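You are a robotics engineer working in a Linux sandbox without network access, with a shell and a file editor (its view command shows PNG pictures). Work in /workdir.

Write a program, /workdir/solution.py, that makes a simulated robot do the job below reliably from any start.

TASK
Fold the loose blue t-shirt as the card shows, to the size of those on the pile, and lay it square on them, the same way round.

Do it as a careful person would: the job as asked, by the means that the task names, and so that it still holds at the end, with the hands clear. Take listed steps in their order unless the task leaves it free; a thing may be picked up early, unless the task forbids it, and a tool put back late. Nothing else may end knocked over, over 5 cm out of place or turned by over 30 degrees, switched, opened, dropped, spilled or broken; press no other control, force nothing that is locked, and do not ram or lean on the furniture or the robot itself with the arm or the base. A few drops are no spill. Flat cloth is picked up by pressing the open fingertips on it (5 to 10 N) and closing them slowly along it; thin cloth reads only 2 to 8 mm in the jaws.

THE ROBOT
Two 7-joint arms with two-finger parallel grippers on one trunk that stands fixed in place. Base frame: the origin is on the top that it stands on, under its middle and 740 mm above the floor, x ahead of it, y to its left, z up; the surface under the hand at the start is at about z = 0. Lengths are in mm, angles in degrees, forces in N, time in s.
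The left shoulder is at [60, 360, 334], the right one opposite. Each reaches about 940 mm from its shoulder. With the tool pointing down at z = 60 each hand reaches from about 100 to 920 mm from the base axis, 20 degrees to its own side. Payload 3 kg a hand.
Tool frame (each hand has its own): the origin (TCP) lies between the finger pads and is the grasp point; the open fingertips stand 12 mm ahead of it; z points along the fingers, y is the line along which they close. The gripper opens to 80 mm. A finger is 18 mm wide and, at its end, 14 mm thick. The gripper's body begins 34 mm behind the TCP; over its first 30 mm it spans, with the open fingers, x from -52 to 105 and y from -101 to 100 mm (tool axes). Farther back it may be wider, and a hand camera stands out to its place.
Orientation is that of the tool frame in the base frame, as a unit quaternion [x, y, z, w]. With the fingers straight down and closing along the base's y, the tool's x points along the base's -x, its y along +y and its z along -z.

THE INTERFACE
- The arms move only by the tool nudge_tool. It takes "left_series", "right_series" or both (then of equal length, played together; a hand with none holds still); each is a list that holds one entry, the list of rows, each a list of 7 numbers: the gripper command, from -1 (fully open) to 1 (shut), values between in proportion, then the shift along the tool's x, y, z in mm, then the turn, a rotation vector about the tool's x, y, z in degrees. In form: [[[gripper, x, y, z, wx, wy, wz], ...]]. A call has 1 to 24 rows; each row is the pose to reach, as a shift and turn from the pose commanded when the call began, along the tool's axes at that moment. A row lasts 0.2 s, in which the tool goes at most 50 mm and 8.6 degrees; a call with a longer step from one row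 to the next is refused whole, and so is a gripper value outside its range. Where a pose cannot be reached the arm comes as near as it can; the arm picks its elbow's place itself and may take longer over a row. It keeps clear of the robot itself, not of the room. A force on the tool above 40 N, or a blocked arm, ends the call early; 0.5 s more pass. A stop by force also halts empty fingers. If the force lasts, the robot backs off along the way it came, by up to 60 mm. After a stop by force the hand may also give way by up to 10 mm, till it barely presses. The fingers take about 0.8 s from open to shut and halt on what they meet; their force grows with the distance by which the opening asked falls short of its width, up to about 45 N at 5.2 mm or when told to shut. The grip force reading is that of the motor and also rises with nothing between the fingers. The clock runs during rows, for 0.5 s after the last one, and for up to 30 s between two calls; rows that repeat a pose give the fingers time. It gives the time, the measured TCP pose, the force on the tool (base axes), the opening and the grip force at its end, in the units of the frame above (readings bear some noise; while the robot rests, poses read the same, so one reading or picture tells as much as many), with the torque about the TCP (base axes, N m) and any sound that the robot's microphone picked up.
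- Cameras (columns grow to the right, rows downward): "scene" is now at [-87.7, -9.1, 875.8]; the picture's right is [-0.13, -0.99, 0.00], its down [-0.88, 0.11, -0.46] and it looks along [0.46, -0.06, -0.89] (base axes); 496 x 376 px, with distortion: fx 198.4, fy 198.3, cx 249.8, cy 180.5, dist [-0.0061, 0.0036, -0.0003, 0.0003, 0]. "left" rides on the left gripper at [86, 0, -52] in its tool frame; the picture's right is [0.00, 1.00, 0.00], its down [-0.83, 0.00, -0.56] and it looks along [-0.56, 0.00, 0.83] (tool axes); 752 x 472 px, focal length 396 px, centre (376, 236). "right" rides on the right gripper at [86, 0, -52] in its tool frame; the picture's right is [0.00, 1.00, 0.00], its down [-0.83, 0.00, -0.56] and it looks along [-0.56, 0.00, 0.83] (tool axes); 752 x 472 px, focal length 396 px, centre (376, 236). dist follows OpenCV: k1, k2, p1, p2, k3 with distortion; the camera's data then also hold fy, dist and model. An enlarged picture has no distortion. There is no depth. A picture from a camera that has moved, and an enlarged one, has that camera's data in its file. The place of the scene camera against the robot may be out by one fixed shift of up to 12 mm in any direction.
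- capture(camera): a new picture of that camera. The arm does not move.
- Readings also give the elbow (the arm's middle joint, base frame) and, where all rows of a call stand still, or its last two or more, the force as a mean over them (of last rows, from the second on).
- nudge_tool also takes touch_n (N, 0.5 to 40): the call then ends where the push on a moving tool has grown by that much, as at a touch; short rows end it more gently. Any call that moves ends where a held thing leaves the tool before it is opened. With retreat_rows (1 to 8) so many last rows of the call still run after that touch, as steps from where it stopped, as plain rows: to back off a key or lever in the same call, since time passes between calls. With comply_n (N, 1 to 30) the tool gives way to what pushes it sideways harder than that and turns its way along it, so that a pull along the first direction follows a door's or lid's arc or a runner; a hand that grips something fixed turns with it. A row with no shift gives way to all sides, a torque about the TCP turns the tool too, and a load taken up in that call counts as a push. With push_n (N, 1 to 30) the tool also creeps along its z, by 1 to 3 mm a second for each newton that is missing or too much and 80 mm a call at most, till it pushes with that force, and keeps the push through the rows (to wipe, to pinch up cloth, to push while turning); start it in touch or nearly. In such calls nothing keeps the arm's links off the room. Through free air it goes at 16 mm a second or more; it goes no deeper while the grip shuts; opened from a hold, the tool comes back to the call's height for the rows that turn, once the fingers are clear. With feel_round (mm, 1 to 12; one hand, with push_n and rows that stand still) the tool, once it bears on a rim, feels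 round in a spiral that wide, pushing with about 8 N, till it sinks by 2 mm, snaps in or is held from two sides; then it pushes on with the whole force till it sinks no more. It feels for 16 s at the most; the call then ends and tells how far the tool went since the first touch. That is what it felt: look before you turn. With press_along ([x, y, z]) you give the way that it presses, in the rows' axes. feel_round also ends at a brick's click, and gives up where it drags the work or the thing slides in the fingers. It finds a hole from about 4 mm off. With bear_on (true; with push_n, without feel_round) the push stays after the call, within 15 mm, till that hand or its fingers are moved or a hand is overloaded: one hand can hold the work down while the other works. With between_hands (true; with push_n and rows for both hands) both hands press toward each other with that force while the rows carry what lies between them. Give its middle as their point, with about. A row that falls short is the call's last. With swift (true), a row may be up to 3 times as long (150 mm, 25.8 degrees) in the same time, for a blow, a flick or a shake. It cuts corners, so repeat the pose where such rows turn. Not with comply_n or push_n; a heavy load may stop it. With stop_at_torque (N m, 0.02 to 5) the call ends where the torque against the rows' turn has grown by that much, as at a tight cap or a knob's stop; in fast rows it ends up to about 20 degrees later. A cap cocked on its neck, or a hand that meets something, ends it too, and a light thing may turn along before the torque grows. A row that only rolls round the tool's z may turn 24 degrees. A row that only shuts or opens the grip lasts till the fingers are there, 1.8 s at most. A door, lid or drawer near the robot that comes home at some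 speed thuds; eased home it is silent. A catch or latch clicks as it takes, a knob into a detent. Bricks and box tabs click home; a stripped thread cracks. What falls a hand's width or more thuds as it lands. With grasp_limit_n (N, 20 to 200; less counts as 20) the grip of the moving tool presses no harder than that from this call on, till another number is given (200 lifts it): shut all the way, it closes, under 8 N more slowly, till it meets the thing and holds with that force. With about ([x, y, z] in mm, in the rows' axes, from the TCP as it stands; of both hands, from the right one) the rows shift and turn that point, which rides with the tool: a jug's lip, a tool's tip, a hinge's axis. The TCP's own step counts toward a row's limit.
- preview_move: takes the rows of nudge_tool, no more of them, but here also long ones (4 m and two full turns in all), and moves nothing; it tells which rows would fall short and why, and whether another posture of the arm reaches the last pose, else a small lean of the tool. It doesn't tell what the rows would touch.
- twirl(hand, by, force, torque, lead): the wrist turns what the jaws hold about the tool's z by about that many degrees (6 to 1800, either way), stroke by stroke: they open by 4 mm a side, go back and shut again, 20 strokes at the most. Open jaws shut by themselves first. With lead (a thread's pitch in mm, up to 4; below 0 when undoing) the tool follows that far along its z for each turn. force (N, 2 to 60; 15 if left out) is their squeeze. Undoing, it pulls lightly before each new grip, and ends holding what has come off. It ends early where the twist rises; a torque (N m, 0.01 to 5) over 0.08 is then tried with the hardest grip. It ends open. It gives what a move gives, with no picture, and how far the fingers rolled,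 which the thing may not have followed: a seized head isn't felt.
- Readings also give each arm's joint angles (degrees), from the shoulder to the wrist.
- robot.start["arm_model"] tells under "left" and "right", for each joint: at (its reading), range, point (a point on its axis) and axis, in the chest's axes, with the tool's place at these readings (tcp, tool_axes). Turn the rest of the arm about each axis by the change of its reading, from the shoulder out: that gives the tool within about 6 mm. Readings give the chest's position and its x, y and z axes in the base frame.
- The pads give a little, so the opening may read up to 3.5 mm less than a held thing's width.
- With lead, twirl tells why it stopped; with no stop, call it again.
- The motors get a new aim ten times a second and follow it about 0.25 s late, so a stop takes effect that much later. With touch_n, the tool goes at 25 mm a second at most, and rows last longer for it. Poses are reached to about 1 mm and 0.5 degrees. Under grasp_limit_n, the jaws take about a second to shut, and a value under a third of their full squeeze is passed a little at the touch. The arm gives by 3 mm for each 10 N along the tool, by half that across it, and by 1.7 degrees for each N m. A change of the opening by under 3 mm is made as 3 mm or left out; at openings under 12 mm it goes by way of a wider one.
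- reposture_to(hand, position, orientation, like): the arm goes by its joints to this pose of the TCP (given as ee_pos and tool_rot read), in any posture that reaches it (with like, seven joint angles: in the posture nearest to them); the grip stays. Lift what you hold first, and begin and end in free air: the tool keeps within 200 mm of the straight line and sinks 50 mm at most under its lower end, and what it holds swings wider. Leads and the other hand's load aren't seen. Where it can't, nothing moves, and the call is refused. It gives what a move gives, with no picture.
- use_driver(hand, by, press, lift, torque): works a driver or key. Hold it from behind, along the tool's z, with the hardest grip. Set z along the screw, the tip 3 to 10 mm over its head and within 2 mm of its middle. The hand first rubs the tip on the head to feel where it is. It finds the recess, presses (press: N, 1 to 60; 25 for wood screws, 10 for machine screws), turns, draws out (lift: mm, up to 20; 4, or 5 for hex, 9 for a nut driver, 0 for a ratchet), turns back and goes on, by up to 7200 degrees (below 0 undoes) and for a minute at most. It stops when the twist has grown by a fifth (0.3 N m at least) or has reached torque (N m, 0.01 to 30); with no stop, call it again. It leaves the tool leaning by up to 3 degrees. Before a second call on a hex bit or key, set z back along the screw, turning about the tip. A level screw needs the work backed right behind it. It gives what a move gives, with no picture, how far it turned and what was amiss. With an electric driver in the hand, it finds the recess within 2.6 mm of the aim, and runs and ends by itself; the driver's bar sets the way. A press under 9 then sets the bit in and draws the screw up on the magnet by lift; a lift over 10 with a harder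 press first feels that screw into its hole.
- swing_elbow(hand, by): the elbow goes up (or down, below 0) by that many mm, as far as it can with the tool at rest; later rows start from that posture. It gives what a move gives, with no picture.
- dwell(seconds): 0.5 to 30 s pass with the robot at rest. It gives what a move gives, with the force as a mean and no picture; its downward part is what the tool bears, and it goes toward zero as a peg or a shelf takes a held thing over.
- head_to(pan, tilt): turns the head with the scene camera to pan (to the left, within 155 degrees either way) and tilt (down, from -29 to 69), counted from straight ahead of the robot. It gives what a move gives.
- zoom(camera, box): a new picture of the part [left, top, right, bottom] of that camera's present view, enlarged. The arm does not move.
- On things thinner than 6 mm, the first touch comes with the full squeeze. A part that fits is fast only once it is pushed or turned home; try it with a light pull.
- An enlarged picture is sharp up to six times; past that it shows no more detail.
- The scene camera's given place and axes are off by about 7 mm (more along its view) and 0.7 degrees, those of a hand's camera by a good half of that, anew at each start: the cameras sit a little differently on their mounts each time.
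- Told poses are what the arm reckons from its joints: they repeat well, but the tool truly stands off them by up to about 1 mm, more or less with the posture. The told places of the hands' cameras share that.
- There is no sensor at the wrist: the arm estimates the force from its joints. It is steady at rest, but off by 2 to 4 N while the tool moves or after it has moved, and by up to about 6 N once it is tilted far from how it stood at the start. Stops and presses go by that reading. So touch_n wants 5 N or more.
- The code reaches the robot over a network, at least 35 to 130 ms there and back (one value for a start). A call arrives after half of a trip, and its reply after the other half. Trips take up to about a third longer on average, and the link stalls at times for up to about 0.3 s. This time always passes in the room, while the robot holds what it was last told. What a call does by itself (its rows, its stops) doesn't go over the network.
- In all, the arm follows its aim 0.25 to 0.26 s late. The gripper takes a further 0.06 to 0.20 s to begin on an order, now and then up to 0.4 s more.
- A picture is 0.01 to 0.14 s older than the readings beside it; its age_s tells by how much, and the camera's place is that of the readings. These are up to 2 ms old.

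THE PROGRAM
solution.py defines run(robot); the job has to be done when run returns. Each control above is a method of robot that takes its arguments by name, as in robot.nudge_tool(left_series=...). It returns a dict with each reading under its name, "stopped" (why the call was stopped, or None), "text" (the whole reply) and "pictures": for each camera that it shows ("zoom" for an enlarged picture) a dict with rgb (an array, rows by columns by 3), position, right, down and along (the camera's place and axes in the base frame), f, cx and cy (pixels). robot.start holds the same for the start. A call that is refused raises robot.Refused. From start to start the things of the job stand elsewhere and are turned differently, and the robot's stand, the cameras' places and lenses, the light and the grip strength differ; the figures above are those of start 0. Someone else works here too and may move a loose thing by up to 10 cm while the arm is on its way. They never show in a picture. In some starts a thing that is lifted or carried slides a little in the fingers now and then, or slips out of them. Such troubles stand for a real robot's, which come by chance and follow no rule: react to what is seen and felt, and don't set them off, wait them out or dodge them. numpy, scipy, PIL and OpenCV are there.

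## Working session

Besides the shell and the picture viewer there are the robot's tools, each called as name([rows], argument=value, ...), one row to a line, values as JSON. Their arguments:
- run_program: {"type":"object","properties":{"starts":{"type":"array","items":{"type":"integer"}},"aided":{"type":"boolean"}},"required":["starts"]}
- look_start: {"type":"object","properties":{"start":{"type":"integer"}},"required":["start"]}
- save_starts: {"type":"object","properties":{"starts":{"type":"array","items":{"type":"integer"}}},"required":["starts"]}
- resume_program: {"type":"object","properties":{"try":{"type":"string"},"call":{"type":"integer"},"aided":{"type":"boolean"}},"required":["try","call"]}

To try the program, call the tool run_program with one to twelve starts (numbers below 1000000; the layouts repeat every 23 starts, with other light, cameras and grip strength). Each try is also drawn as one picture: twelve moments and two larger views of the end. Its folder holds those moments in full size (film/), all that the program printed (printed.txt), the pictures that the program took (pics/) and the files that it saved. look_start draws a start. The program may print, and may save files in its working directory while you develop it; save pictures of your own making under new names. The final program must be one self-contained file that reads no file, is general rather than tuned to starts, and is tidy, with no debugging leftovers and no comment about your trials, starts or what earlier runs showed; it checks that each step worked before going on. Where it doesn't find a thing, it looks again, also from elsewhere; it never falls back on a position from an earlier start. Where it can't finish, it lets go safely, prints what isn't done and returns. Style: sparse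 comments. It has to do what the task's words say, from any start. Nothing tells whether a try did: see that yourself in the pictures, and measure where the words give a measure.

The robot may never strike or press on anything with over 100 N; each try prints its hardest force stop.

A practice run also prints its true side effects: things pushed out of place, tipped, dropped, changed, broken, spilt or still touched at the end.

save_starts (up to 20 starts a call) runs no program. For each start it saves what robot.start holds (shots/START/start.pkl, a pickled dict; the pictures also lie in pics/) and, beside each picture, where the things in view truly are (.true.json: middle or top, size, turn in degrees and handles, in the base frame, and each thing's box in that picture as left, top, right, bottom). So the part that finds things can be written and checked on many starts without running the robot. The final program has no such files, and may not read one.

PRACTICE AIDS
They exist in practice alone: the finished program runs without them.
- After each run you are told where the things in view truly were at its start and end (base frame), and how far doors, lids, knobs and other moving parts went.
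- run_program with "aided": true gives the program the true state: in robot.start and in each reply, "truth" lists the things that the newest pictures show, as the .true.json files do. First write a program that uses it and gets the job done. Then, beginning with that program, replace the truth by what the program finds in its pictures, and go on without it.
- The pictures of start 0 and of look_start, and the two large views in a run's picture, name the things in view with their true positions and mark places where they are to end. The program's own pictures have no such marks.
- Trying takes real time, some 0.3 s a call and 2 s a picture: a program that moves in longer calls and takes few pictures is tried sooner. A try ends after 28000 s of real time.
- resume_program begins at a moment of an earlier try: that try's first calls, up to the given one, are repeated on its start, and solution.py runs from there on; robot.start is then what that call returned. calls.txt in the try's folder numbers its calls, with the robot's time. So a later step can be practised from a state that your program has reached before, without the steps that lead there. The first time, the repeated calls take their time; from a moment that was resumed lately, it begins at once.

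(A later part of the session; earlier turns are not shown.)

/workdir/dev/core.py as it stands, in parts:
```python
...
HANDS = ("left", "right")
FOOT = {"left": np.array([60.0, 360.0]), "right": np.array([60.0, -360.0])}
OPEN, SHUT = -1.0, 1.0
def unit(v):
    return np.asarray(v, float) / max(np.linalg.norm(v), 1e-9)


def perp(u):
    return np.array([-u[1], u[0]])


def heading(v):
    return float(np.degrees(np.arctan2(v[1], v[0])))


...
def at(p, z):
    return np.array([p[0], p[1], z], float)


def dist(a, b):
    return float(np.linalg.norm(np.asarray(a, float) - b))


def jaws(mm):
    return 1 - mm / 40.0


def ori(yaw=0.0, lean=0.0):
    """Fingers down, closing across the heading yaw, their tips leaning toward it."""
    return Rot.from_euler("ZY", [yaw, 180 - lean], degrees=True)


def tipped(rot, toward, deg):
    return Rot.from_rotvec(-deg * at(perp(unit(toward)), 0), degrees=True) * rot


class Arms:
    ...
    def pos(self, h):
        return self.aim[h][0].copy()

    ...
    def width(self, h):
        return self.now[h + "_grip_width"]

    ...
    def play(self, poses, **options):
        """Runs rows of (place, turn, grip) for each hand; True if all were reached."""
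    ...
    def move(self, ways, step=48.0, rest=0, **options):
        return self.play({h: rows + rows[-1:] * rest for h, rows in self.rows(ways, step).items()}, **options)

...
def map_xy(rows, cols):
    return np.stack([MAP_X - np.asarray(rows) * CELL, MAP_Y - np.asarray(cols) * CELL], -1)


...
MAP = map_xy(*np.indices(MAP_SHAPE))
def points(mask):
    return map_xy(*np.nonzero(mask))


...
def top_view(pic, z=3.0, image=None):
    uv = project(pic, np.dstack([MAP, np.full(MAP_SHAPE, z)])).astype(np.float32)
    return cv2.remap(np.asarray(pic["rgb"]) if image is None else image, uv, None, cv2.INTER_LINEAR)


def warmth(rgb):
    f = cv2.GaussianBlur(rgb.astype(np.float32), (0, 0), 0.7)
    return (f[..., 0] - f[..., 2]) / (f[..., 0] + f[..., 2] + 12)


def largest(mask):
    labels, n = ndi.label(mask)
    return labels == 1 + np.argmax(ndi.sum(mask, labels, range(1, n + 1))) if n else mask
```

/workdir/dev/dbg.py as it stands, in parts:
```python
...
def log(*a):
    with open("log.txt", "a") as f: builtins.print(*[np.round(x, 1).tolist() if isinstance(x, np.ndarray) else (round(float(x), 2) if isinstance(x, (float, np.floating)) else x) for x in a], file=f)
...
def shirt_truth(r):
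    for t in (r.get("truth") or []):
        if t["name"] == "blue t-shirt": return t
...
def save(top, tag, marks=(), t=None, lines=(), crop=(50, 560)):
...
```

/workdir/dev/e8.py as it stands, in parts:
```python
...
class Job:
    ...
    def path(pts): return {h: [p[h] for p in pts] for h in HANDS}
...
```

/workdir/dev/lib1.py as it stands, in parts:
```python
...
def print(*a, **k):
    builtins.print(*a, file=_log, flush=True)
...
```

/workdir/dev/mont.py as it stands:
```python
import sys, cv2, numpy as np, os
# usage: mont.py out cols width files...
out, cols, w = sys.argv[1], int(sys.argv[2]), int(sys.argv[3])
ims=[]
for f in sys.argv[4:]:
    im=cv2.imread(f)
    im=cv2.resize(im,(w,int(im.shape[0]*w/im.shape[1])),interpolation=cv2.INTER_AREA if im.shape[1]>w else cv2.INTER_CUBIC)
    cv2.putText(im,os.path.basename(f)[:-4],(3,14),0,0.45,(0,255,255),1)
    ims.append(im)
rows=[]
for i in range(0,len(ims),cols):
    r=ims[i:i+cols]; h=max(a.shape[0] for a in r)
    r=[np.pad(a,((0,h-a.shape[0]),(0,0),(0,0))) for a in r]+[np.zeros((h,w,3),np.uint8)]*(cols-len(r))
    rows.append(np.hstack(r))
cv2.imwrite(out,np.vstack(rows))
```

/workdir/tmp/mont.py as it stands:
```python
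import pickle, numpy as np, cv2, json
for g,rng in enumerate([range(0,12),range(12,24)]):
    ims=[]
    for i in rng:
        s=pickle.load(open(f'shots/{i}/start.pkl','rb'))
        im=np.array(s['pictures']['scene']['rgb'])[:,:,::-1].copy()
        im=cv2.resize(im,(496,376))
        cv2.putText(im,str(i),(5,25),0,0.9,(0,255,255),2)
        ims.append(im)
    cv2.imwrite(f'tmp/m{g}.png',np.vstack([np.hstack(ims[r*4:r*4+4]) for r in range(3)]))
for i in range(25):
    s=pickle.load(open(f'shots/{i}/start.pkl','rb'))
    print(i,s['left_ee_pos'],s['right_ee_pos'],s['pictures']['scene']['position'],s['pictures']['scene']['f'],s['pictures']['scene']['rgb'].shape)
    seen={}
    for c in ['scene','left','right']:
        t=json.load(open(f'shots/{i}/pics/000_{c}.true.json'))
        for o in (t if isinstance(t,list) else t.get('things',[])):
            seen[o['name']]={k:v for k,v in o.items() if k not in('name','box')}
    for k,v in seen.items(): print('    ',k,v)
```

View /workdir/runs/010_start1/v05_flatL.png

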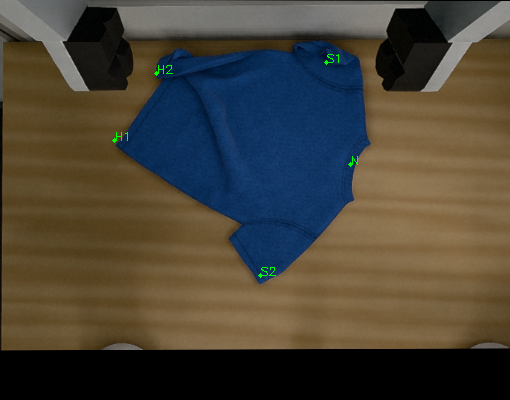

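```bash
cd /workdir && ls && cat dev/core.py && cat dev/dbg.py && cat dev/e8.py
```

```text
dev
pics
runs
shots
solution.py
start0
tmp
import numpy as np
import cv2
from scipy import ndimage as ndi
from scipy.optimize import least_squares
from scipy.spatial.transform import Rotation as Rot

HANDS = ("left", "right")
FOOT = {"left": np.array([60.0, 360.0]), "right": np.array([60.0, -360.0])}
OPEN, SHUT = -1.0, 1.0


def unit(v):
    return np.asarray(v, float) / max(np.linalg.norm(v), 1e-9)


def perp(u):
    return np.array([-u[1], u[0]])


def heading(v):
    return float(np.degrees(np.arctan2(v[1], v[0])))


def along(deg):
    return np.array([np.cos(np.radians(deg)), np.sin(np.radians(deg))])


def wrap(a, period=360.0):
    return (a + period / 2) % period - period / 2


def at(p, z):
    return np.array([p[0], p[1], z], float)


def dist(a, b):
    return float(np.linalg.norm(np.asarray(a, float) - b))


def jaws(mm):
    return 1 - mm / 40.0


def ori(yaw=0.0, lean=0.0):
    """Fingers down, closing across the heading yaw, their tips leaning toward it."""
    return Rot.from_euler("ZY", [yaw, 180 - lean], degrees=True)


def tipped(rot, toward, deg):
    return Rot.from_rotvec(-deg * at(perp(unit(toward)), 0), degrees=True) * rot


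class Arms:
    def __init__(self, robot):
        self.robot = robot
        self.now = robot.start
        self.aim = {h: self.measured(h) for h in HANDS}
        self.grip = {h: float(np.clip(jaws(self.now[h + "_grip_width"]), -1, 1)) for h in HANDS}
        for h in HANDS:
            if self.width(h) < 25 and self.now[h + "_gripper_force"] > 2: self.grip[h] = SHUT  # DEV

    def measured(self, h):
        return np.array(self.now[h + "_ee_pos"], float), Rot.from_quat(self.now[h + "_tool_rot"])

    def pos(self, h):
        return self.aim[h][0].copy()

    def rot(self, h):
        return self.aim[h][1]

    def width(self, h):
        return self.now[h + "_grip_width"]

    def row(self, h, p, q, g):
        p0, back = self.aim[h][0], self.aim[h][1].inv()
        return [float(v) for v in (g, *back.apply(p - p0), *(back * q).as_rotvec(degrees=True))]

    def play(self, poses, **options):
        """Runs rows of (place, turn, grip) for each hand; True if all were reached."""
        for first in range(0, len(next(iter(poses.values()))), 24):
            part = {h: rows[first:first + 24] for h, rows in poses.items()}
            series = {h + "_series": [[self.row(h, *r) for r in rows]] for h, rows in part.items()}
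            self.now = self.robot.nudge_tool(**series, **options)
            reached = not self.now["stopped"]
            for h, rows in part.items():
                p, q, self.grip[h] = rows[-1]
                self.aim[h] = (p, q)
            trace(self, part, options)  # DEV
            for h in HANDS:
                p, q = self.measured(h)
                if dist(p, self.aim[h][0]) > 12 or (q.inv() * self.aim[h][1]).magnitude() > 0.1:
                    self.aim[h], reached = (p, q), reached and "push_n" in options
                elif self.now["stopped"] and "now the measured one" in self.now["stopped"]:
                    self.aim[h] = (p, q)
                elif h in part and ("push_n" in options or self.now["stopped"]):
                    self.aim[h] = (p, self.aim[h][1])
            if not reached:
                return False
        return True

    def rows(self, ways, step=48.0, turn=8.3):
        """Rows through the waypoints (place, turn, grip) of each hand; None keeps a value."""
        paths = {}
        for h, way in ways.items():
            path = [(*self.aim[h], self.grip[h])]
            for w in ([way] if isinstance(way, tuple) else way):
                p, q, g = (old if new is None else new for old, new in zip(path[-1], (*w, None, None)))
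                path.append((np.array(p, float), q, g))
            paths[h] = path
        out = {h: [] for h in paths}
        for i in range(1, max(map(len, paths.values()))):
            legs = {h: (path[min(i, len(path)) - 1], path[min(i, len(path) - 1)]) for h, path in paths.items()}
            turns = {h: (a[1].inv() * b[1]).as_rotvec(degrees=True) for h, (a, b) in legs.items()}
            n = max(max(dist(a[0], b[0]) / step, np.linalg.norm(turns[h]) / turn) for h, (a, b) in legs.items())
            n = max(1, int(np.ceil(n)))
            for h, (a, b) in legs.items():
                out[h] += [(a[0] + (b[0] - a[0]) * k / n, a[1] * Rot.from_rotvec(turns[h] * k / n, degrees=True), b[2])
                           for k in range(1, n + 1)]
        return out

    def move(self, ways, step=48.0, rest=0, **options):
        return self.play({h: rows + rows[-1:] * rest for h, rows in self.rows(ways, step).items()}, **options)

    def reaches(self, ways):
        series = {h + "_series": [[self.row(h, p, q, self.grip[h]) for p, q in way]] for h, way in ways.items()}
        reply = self.robot.preview_move(**series)["text"]
        if "short" in reply: log("preview", reply[:230])  # DEV
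        return "short" not in reply

    def reposture(self, h, p, q):
        side = -1 if h == "left" else 1
        like = [side * heading(np.asarray(p[:2]) - FOOT[h]), -15, 0, 130, 0, 65, 0]
        self.now = self.robot.reposture_to(hand=h, position=[float(v) for v in p],
                                           orientation=[float(v) for v in q.as_quat()], like=like)
        self.aim[h] = (np.array(p, float), q) if dist(self.measured(h)[0], p) < 5 else self.measured(h)


# Top views are maps of the table: far side up, the robot's left on the left.
MAP_X, MAP_Y, CELL, MAP_SHAPE = 800.0, 700.0, 2.0, (470, 820)


def map_xy(rows, cols):
    return np.stack([MAP_X - np.asarray(rows) * CELL, MAP_Y - np.asarray(cols) * CELL], -1)


def map_px(p):
    p = np.asarray(p, float)
    return np.stack([MAP_Y - p[..., 1], MAP_X - p[..., 0]], -1) / CELL


MAP = map_xy(*np.indices(MAP_SHAPE))


def points(mask):
    return map_xy(*np.nonzero(mask))


def project(pic, p):
    d = np.asarray(p, float) - pic["position"]
    depth = np.maximum(d @ pic["along"], 1e-3)
    return np.stack([pic["f"] * (d @ pic["right"]) / depth + pic["cx"] - 0.5,
                     pic.get("fy", pic["f"]) * (d @ pic["down"]) / depth + pic["cy"] - 0.5], -1)


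def top_view(pic, z=3.0, image=None):
    uv = project(pic, np.dstack([MAP, np.full(MAP_SHAPE, z)])).astype(np.float32)
    return cv2.remap(np.asarray(pic["rgb"]) if image is None else image, uv, None, cv2.INTER_LINEAR)


def warmth(rgb):
    f = cv2.GaussianBlur(rgb.astype(np.float32), (0, 0), 0.7)
    return (f[..., 0] - f[..., 2]) / (f[..., 0] + f[..., 2] + 12)


def largest(mask):
    labels, n = ndi.label(mask)
    return labels == 1 + np.argmax(ndi.sum(mask, labels, range(1, n + 1))) if n else mask
import time, builtins, pickle
T0 = time.time()
def log(*a):
    with open("log.txt", "a") as f: builtins.print(*[np.round(x, 1).tolist() if isinstance(x, np.ndarray) else (round(float(x), 2) if isinstance(x, (float, np.floating)) else x) for x in a], file=f)
def trace(s, part, options):
    r = s.now
    with open("trace.txt", "a") as f:
        f.write(f"{r['t']} w{time.time()-T0:.0f} n{len(next(iter(part.values())))} {options} " + " | ".join(f"{h[0]} {r[h+'_ee_pos']} e{np.round(s.measured(h)[0]-s.aim[h][0],1).tolist()} q{[round(v) for v in r[h+'_joint angles']]} w{r[h+'_grip_width']} g{r[h+'_gripper_force']} F{r[h+'_wrist_force']}" for h in part) + "\n")
    if r["stopped"] and "as much as was asked" not in r["stopped"]: log(r["t"], "STOP", r["stopped"][:120])
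    for h in part:
        if dist(s.measured(h)[0], s.aim[h][0]) > 8 and not options: log(r["t"], "SHORT", h, s.measured(h)[0], "aim", s.aim[h][0], r[h + "_joint angles"], r["text"].split("t: ")[0][:200])
def shirt_truth(r):
    for t in (r.get("truth") or []):
        if t["name"] == "blue t-shirt": return t
_n = [0]
def save(top, tag, marks=(), t=None, lines=(), crop=(50, 560)):
    im = top[:, :, ::-1].copy()
    for l in lines: cv2.polylines(im, [np.round(map_px(l) * 16).astype(np.int32)], True, (0, 255, 255), 1, cv2.LINE_AA, 4)
    for p in marks: cv2.circle(im, tuple(int(round(v)) for v in map_px(p)), 3, (0, 0, 255), -1)
    if t:
        log("   truth", [[int(v) for v in p] for p in t["own_corners"] + [t["neck"]]], "open", t["lies_open"], "top", t["top_z"])
        for p, s in zip(t["own_corners"] + [t["neck"]], ["H1", "H2", "S1", "S2", "N"]):
            q = tuple(int(round(v)) for v in map_px(p)); cv2.circle(im, q, 2, (0, 255, 0), -1); cv2.putText(im, s, q, 0, 0.4, (0, 255, 0), 1)
    _n[0] += 1
    cv2.imwrite(f"v{_n[0]:02d}_{tag}.png", im[:400 if crop[1] < 600 else None, crop[0]:crop[1]])
def which(robot):
    xs = [549.7,572.2,484.4,509.5,484.8,549.0,551.6,556.5,534.3,576.9,522.3,636.5,558.0,601.2,601.6,549.6,524.6,514.8,551.5,569.3,607.2,554.9,516.5]
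    return int(np.argmin(np.abs(np.array(xs) - robot.start["left_ee_pos"][0])))
PARK = {"left": ([430, 390, 370], ori(0)), "right": ([400, -320, 400], ori(0))}
def tool(h, p, across, wall=900):
    """closes across the direction `across`"""
    out = np.asarray(p[:2]) - FOOT[h]; r = np.linalg.norm(out)
    yaw = wrap(heading(across) - heading(out) * 0.5, 180) + heading(out) * 0.5
    lean = -np.clip((335 - r) * 0.3, 0, 30) * np.sign(along(yaw) @ out)
    if p[0] > wall - 120: lean = 20 * np.sign(along(yaw)[0])
    return ori(yaw, lean)
class Job:
    def __init__(s, robot):
        s.robot = robot; s.a = Arms(robot); s.k = which(robot)
        robot.head_to(pan=0, tilt=58)
        s.ref = robot.capture(camera="scene")["pictures"]["scene"]
        s.shift = np.zeros(2)
    def look(s, tag=None):
        uv = project(s.ref, [[x, y, 0] for x in (60, 780) for y in (-330, 520)])
        box = np.r_[uv.min(0), uv.max(0)].clip(0, [496, 376, 496, 376])
        r = s.robot.zoom(camera="scene", box=[int(v) for v in box])
        s.top = top_view(r["pictures"]["zoom"]); s.t = shirt_truth(r)
        m = (warmth(s.top) < -0.3) & (MAP[..., 1] > -330) & (MAP[..., 0] > 70)
        s.mask = ndi.binary_fill_holes(largest(ndi.binary_opening(m)))
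        s.P = points(s.mask)
        if tag: save(s.top, tag, t=s.t)
    def tip(s, d):
        P = s.P; k = P @ unit(d); tip = P[k > k.max() - 3].mean(0)
        return tip, unit(P[np.linalg.norm(P - tip, axis=1) < 45].mean(0) - tip)
    def fine(s, h):
        pass
    def pinch(s, spots, z0=32, mm=56):
        a = s.a
        a.move({h: [(at(p, 140), q, jaws(mm)), (at(p, z0),)] for h, (p, q) in spots.items()})
        t0 = a.now["t"]
        if s.k % 2:
            for h, (p, q) in spots.items(): a.move({h: (at(p, 6),)}, step=5, touch_n=6)
            a.move({h: (a.pos(h) - [0, 0, 1.0], None, SHUT) for h in spots}, rest=4)
        else:
            a.play({h: [(*a.aim[h], g) for g in [jaws(mm)] * 7 + list(np.linspace(jaws(mm), 1, 6)[1:]) + [1]] for h in spots}, push_n=7)
        log("pinch", a.now["t"], a.now["t"] - t0, {h: (a.now[h + "_ee_pos"], a.width(h), a.now[h + "_gripper_force"], a.now[h + "_wrist_force"][2]) for h in spots})
    def let_go(s, hands=HANDS):
        a = s.a
        a.move({h: [(None, None, jaws(50)), (a.pos(h) + [0, 0, 60],), (at(a.pos(h) * 0.7 + 0.3 * np.array(PARK[h][0]), 300 if h == "right" else 220),), PARK[h]] for h in hands})
def T(t, i): return np.array(t["own_corners"][i][:2])
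def run(robot):
    j = Job(robot); a = j.a
    a.move({"left": ([420, 170, 430], ori(0, -34)), "right": ([230, -600, 430], ori(0, -34))})
    robot.capture(camera="left"); robot.capture(camera="right")
    a.move(PARK)
    j.look("heap")
    w = (warmth(j.top) > 0.16)[:, 250:400].mean(1) > 0.6
    wall = MAP_X - np.argmax(w) * CELL; log("wall", wall)
    c = j.P.mean(0); s2 = T(j.t, 3); u = unit(c - s2); p = s2 + u * 22
    q = tool("left", p, u)
    for cand in (q, ori(0, -25), ori(-45, -25), ori(-90, 0), ori(-90, 20)):
        if a.reaches({"left": [(at(p, 140), cand), (at(p, 14), cand)]}): q = cand; break
    j.pinch({"left": (p, q)}, z0=40)
    a.move({"left": [(at(p + [30, 0], 150),), ([380, 200, 450], ori(0)), ([430, 400, 620], ori(0))]}, rest=2)
    a.move({"left": [([430, 400, 545],), ([425, 340, 515],), ([370, -50, 90], ori(-20)), ([360, -110, 28],)]})
    j.let_go(["left"]); j.look("rope")
    sp = {}
    for h, d, i in (("left", [0, 1], 1), ("right", [0, -1], 3)):
        tip, u = j.tip(d); log(h, "tip", tip, "truth", T(j.t, i))
        p = T(j.t, i) + u * 20
        sp[h] = (p, tool(h, p, u))
    j.pinch(sp)
    L = dist(a.pos("left"), a.pos("right")) - 4; log("L", L)
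    def pair(x, yc, z, L, lean=0, turn=0):
        e = along(90 + turn) * L / 2
        return {"left": (at(np.array([x, yc]) + e, z), ori(0, lean)), "right": (at(np.array([x, yc]) - e, z), ori(0, lean))}
    def path(pts): return {h: [p[h] for p in pts] for h in HANDS}
    yc = -125 + L / 2
    a.move(path([pair(380, yc, 200, L), pair(330, yc, 420, L), pair(240, yc, 400, L)]), rest=2)
    a.move(path([pair(240, yc, 335, L), pair(300, yc, 305, L), pair(wall - 100, yc, 60, L, 10), pair(wall - 75, yc, 28, L, 15)]))
    j.let_go(); j.look("tri")
    sp = {}
    for h, d, i in (("left", [0.5, 1], 1), ("right", [-1, 0], 2)):
        tip, u = j.tip(d); log(h, "tip", tip, "truth", T(j.t, i))
        p = T(j.t, i) + u * 20
        sp[h] = (p, tool(h, p, [1, 0] if h == "left" else [1, 0.6], wall))
    a.move({"right": ([350, -50, 300],)})
    j.pinch(sp)
    L0 = dist(a.pos("left"), a.pos("right")); log("L", L0)
    L = max(L0 - 4, 300); yc = 110
    a.move(path([pair(400, 220, 250, L0 - 5, 0, -25), pair(300, yc + 30, 570, L), pair(170, yc, 550, L, 0, -8)]), rest=3)
    log("hang", shirt_truth(robot.capture(camera="scene"))["own_corners"])
    a.move(path([pair(170, yc, 490, L, 0, -8), pair(215, yc, 465, L, 0, -6), pair(wall - 90, yc, 70, L, 15), pair(wall - 55, yc, 26, L, 22)]))
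    j.let_go(); j.look("flat")
    a.move({"left": ([wall - 250, 110, 500], ori(0, -34), OPEN)})
    r = robot.capture(camera="left"); save(top_view(r["pictures"]["left"]), "flatL", t=shirt_truth(r))
```

```bash
cd /workdir && ls runs && ls runs/010_start1 runs/010_start1/pics runs/010_start1/film && cat runs/010_start1/calls.txt && cat runs/010_start1/log.txt
```

```text
003_start1
004_start1
005_start1
005_start4
005_start5
005_start7
006_start10
006_start11
006_start4
006_start5
006_start6
006_start7
006_start8
006_start9
007_start1
008_start8
009_start8
010_start0
010_start1
010_start11
010_start13
010_start18
010_start2
010_start20
010_start3
runs/010_start1:
calls.txt
film
film.png
log.txt
pics
printed.txt
solution.py
trace.txt
v01_heap.png
v02_rope.png
v03_tri.png
v04_flat.png
v05_flatL.png

runs/010_start1/film:
00_0s.png
01_1s.png
02_10s.png
03_28s.png
04_33s.png
05_41s.png
06_49s.png
07_56s.png
08_64s.png
09_69s.png
10_75s.png
11_77s.png

runs/010_start1/pics:
000_left.json
000_left.png
000_right.json
000_right.png
000_scene.json
000_scene.png
002_scene.json
002_scene.png
004_left.json
004_left.png
005_right.json
005_right.png
007_zoom.json
007_zoom.png
018_zoom.json
018_zoom.png
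029_zoom.json
029_zoom.png
038_scene.json
038_scene.png
043_zoom.json
043_zoom.png
045_left.json
045_left.png
1 1.3 s head_to
2 1.4 s capture
3 3.2 s nudge_tool
4 3.3 s capture
5 3.4 s capture
6 5.7 s nudge_tool
7 5.8 s zoom
8 6.0 s preview_move
9 9.8 s nudge_tool
10 11.8 s nudge_tool
11 13.9 s nudge_tool
12 19.3 s nudge_tool
13 23.7 s nudge_tool
14 28.1 s nudge_tool
15 28.2 s zoom
16 31.4 s nudge_tool
17 33.2 s nudge_tool
18 35.0 s nudge_tool
19 36.6 s nudge_tool
20 41.0 s nudge_tool
21 44.6 s nudge_tool
22 48.7 s nudge_tool
23 48.8 s zoom
24 50.9 s nudge_tool
25 53.7 s nudge_tool
26 55.6 s nudge_tool
27 57.4 s nudge_tool
28 59.0 s nudge_tool
29 64.0 s nudge_tool
30 64.1 s capture
31 69.3 s nudge_tool
32 74.7 s nudge_tool
33 74.8 s zoom
34 76.8 s nudge_tool
35 76.9 s capture
   truth [[121, -112, 6], [159, -74, 2], [181, -140, 1], [219, 36, 7], [229, -79, 2]] open 0.2 top 80.0
wall 738.0
pinch 13.9 4.1 {'left': ([213.1, 14.2, 14.5], 3.4, 23.1, 3.6)}
   truth [[441, 228, 19], [401, 373, 2], [483, 331, 13], [342, -133, 14], [327, 104, 24]] open 0.41 top 47.0
left tip [410.6, 386.6] truth [401.0, 373.0]
right tip [365.8, -126.8] truth [342.0, -133.0]
pinch 36.6 5.2 {'left': ([397.5, 354.0, 14.5], 4.9, 10.8, 4.0), 'right': ([350.5, -115.0, 15.4], 4.6, 23.3, 0.9)}
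L 467.4
   truth [[587, 219, 2], [686, 352, 2], [339, 181, 9], [663, -141, 35], [492, -64, 2]] open 0.57 top 48.0
left tip [692.8, 372.7] truth [686.0, 352.0]
right tip [347.4, 191.2] truth [339.0, 181.0]
pinch 59.0 5.3 {'left': ([670.9, 337.7, 14.3], 3.8, 23.3, 3.3), 'right': ([357.4, 172.9, 15.1], 6.8, 2.3, 1.6)}
L 354.12
hang [[138.0, 318.0, 329.0], [201.0, 280.0, 527.0], [140.0, -66.0, 548.0], [244.0, 95.0, 76.0]]
   truth [[519, 371, 2], [654, 288, 4], [675, -53, 15], [250, 80, 1], [471, -99, 2]] open 0.8 top 44.0
   truth [[519, 371, 2], [654, 288, 4], [675, -53, 15], [250, 80, 1], [471, -99, 2]] open 0.8 top 44.0
```

```bash
cd /workdir && python dev/mont.py tmp/m.png 3 500 runs/010_start1/v0*.png runs/010_start11/v05*.png; python -c "
import cv2
im=cv2.imread('start0/pics/000_scene.png'); print(im.shape)"
```

```text
(376, 496, 3)
```

View /workdir/tmp/m.png

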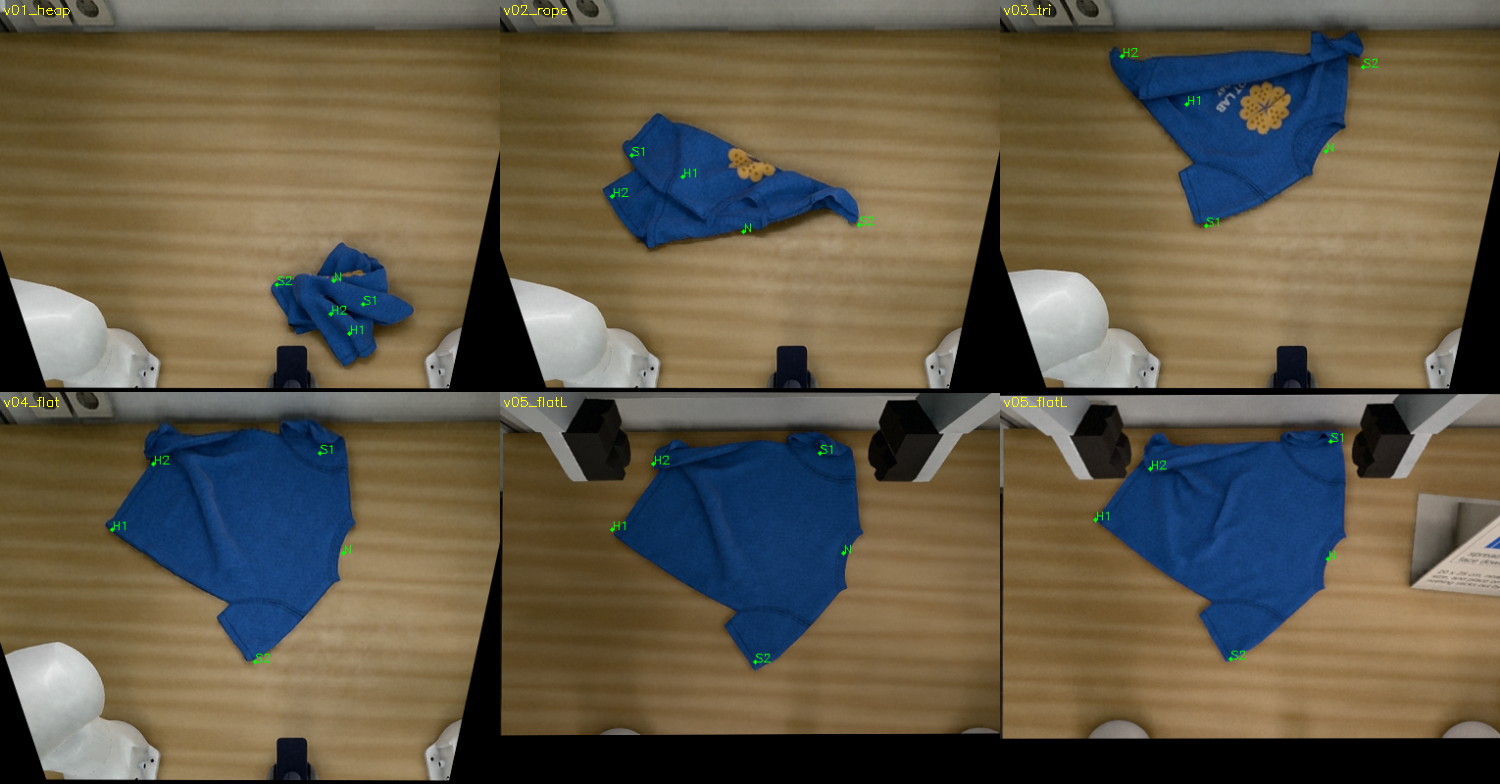

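View /workdir/runs/010_start1/film.png

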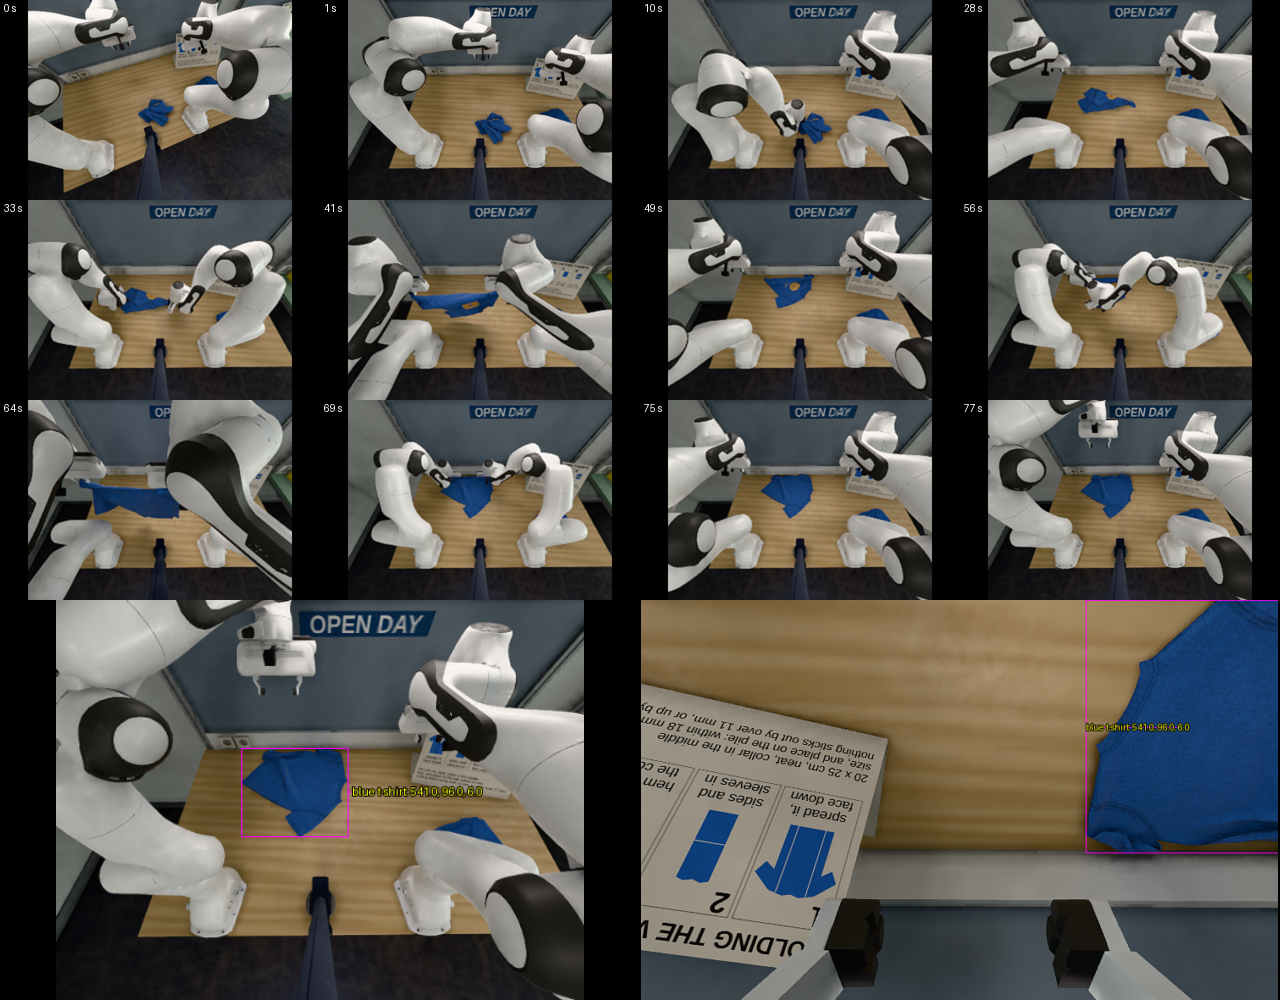

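```bash
cd /workdir && cat > dev/off.py <<'EOF'
import json, sys, glob
exec(open('/workdir/dev/core.py').read())
def load(path):
    d = json.load(open(path[:-4] + '.json'))
    d = d.get('camera', d) if 'position' not in d else d
    pic = {k: (np.array(v) if isinstance(v, list) else v) for k, v in d.items()}
    pic['rgb'] = cv2.imread(path)[:, :, ::-1].copy()
    return pic
EOF
cat runs/010_start1/pics/045_left.json; echo
cat > tmp/t.py <<'EOF'
exec(open('/workdir/dev/off.py').read())
import matplotlib
EOF
python tmp/t.py; cat > tmp/t.py <<'EOF'
exec(open('/workdir/dev/off.py').read())
pic = load('runs/010_start1/pics/045_left.png')
top = top_view(pic)
m = ndi.binary_fill_holes(largest(warmth(top) < -0.2))
c = max(cv2.findContours(m.astype(np.uint8), cv2.RETR_EXTERNAL, cv2.CHAIN_APPROX_NONE)[0], key=len)
ap = cv2.approxPolyDP(c, 1.2, True)[:, 0]
P = map_xy(ap[:, 1], ap[:, 0])
print(P.tolist())
big = cv2.resize(top[20:350, 130:430, ::-1], None, fx=3, fy=3, interpolation=cv2.INTER_CUBIC)
for i, q in enumerate(ap):
    q = ((q - [130, 20]) * 3 + 1).astype(int); cv2.circle(big, tuple(q), 2, (0, 0, 255), -1); cv2.putText(big, str(i), tuple(q), 0, 0.45, (0, 255, 0), 1)
cv2.imwrite('tmp/m.png', cv2.convertScaleAbs(big, alpha=1.4))
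EOF
python tmp/t.py
```

```text
{"position": [442.8, 108.9, 588.9], "right": [-0.0006, 1.0, 0.0057], "down": [0.9999, 0.0006, 0.0106], "along": [0.0106, 0.0057, -0.9999], "f": 396.1, "cx": 376.0, "cy": 236.0, "age_s": 0.095}
[[718.0, -50.0], [720.0, -28.0], [716.0, 2.0], [710.0, 14.0], [696.0, 16.0], [700.0, 44.0], [700.0, 94.0], [688.0, 164.0], [686.0, 212.0], [700.0, 230.0], [702.0, 248.0], [690.0, 260.0], [684.0, 278.0], [676.0, 284.0], [648.0, 288.0], [642.0, 274.0], [578.0, 320.0], [524.0, 354.0], [514.0, 366.0], [508.0, 366.0], [428.0, 252.0], [392.0, 192.0], [356.0, 120.0], [350.0, 118.0], [324.0, 142.0], [282.0, 116.0], [234.0, 80.0], [256.0, 38.0], [318.0, -26.0], [382.0, -80.0], [402.0, -104.0], [434.0, -100.0], [466.0, -106.0], [494.0, -118.0], [514.0, -138.0], [534.0, -130.0], [644.0, -124.0], [682.0, -116.0]]Traceback (most recent call last):
  File "/workdir/tmp/t.py", line 2, in <module>
    import matplotlib
ModuleNotFoundError: No module named 'matplotlib'
```

View /workdir/tmp/m.png

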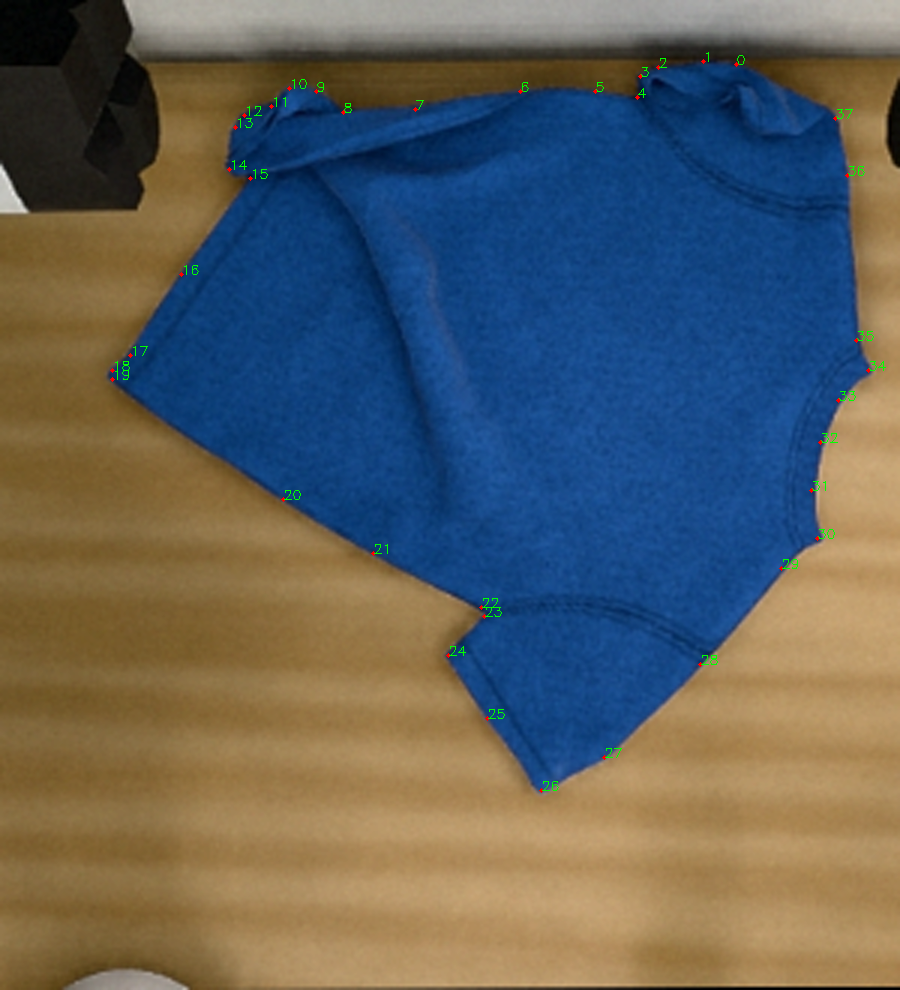

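```bash
cd /workdir && python - <<'EOF'
s = open('dev/core.py').read()
s = s.replace('''    def reaches(self, ways):''', '''    def glide(self, ways, step=48.0, **options):
        """A move averaged over one swing of the hanging shirt, which leaves it still."""
        out = {}
        for h, rows in self.rows(ways, step).items():
            rows = [(*self.aim[h], self.grip[h])] * (SWING - 1) + rows + rows[-1:] * (SWING - 1)
            spans = [rows[i:i + SWING] for i in range(len(rows) - SWING + 1)]
            out[h] = [(np.mean([r[0] for r in s], 0), Rot.concatenate([r[1] for r in s]).mean(), s[-1][2]) for s in spans]
        return self.play(out, **options)

    def reaches(self, ways):''').replace('OPEN, SHUT = -1.0, 1.0', 'OPEN, SHUT = -1.0, 1.0\nSWING = 6')
open('dev/core.py', 'w').write(s)
EOF
cat > dev/e9.py <<'EOF'
PARK = {"left": ([430, 390, 370], ori(0)), "right": ([400, -320, 400], ori(0))}
def T(t, i): return np.array(t["own_corners"][i][:2])
class Job:
    def __init__(s, robot):
        s.robot = robot; s.a = Arms(robot); s.wall = 738
    def look(s, tag):
        s.a.move({"left": ([s.wall - 270, 110, 500], ori(0, -34), OPEN), "right": PARK["right"]})
        r = s.robot.capture(camera="left"); s.top = top_view(r["pictures"]["left"]); s.t = shirt_truth(r)
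        s.mask = ndi.binary_fill_holes(largest(ndi.binary_opening((warmth(s.top) < -0.3) & (MAP[..., 1] > -330))))
        s.P = points(s.mask); save(s.top, tag, t=s.t)
    def corner(s, p, d):
        P = s.P[np.linalg.norm(s.P - p, axis=1) < 45]; k = P @ unit(d)
        return P[k > k.max() - 2].mean(0)
    def pinch(s, spots, mm=36):
        a = s.a
        a.move({h: [(at(p, 200), q, jaws(mm)), (at(p, 30),)] for h, (p, q) in spots.items()})
        for h, (p, q) in spots.items(): a.move({h: (at(p, 6),)}, step=5, touch_n=6)
        a.move({h: (a.pos(h) - [0, 0, 1.0], None, SHUT) for h in spots}, rest=3)
        log("pinch", a.now["t"], {h: (a.now[h + "_ee_pos"], a.width(h), a.now[h + "_wrist_force"][2]) for h in spots})
    def let_go(s, hands=HANDS):
        a = s.a
        a.move({h: [(None, None, jaws(30)), (a.pos(h) + [0, 0, 60],), (at(a.pos(h) - [40, 0, 0], 300),), PARK[h]] for h in hands})
    def flip(s, tilt, tag):
        a = s.a; t = s.t
        iS, iH = (3, 0) if T(t, 3)[0] < T(t, 2)[0] else (2, 1)
        S, H = T(t, iS), T(t, iH); e = unit(H - S); n = -perp(e)
        S = s.corner(S, -n); H = s.corner(H, e - n)
        pS = S + n * 15; pH = H + n * 10 - e * 18
        yaw = heading(e)
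        lean = lambda h, p: tipped(ori(yaw + (-180 if h == "left" else 0)), FOOT[h] - p, np.clip((335 - dist(p, FOOT[h])) * 0.3, 0, 30))
        s.pinch({"left": (pH, lean("left", pH)), "right": (pS, lean("right", pS))})
        L = dist(a.pos("left"), a.pos("right")); log("L", L)
        c, si = L * np.cos(np.radians(tilt)), L * np.sin(np.radians(tilt))
        yS = -90; x0 = 210; D = 525 + tilt
        def pair(x, z, q=0, dx=0, dz=None): return {"left": ([x + dx, yS + c, z - (si if dz is None else dz)], tipped(ori(-90), [1, 0], q)), "right": ([x, yS, z], tipped(ori(90), [1, 0], q))}
        def path(*pts): return {h: [p[h] for p in pts] for h in HANDS}
        a.glide(path(pair(x0 + 100, D + 60), pair(x0, D + 40)))
        r = s.robot.capture(camera="scene"); log("hang", shirt_truth(r)["own_corners"], a.width("left"), a.width("right"))
        xe = s.wall - 85
        k = xe - x0 - 30
        a.glide(path(pair(x0, D), pair(x0 + 60, D - 30), pair(x0 + k - 20, D - k + 30, 25), pair(xe, 45, 35, -si, 20)))
        s.robot.capture(camera="scene")
        s.let_go(); s.look(tag)
def run(robot):
    j = Job(robot); j.look("a")
    j.flip(14, "f14")
    j.flip(7, "f7")
EOF
cat dev/core.py dev/dbg.py dev/e9.py > solution.py
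```

```text
(no output)
```

resume_program(try="010_start1", call=35, aided=true)

```text
start 1: the program ran to its end; ended at 134 s after 24 calls; force stops 0; side effects: none; picture: runs/011_start1/film.png
truly, at the start (base frame, mm): blue t-shirt middle [180.0, -105.0, 26.0], its own corners (two of the hem, then the upper outer ends) [[121.0, -112.0, 6.0], [159.0, -74.0, 2.0], [181.0, -140.0, 1.0], [219.0, 36.0, 7.0]], the middle of its top edge [229.0, -79.0, 2.0], 20% lying open; folding card middle [557.0, -654.0, 133.0], turned -104.0 degrees; folded blue t-shirt middle [181.0, -579.0, 52.0], turned -71.0 degrees
truly, at the end (base frame, mm): blue t-shirt middle [399.0, -81.0, 15.0], its own corners (two of the hem, then the upper outer ends) [[261.0, -33.0, 2.0], [288.0, -70.0, 38.0], [663.0, -62.0, 12.0], [262.0, -148.0, 2.0]], the middle of its top edge [408.0, -76.0, 31.0], 35% lying open
```

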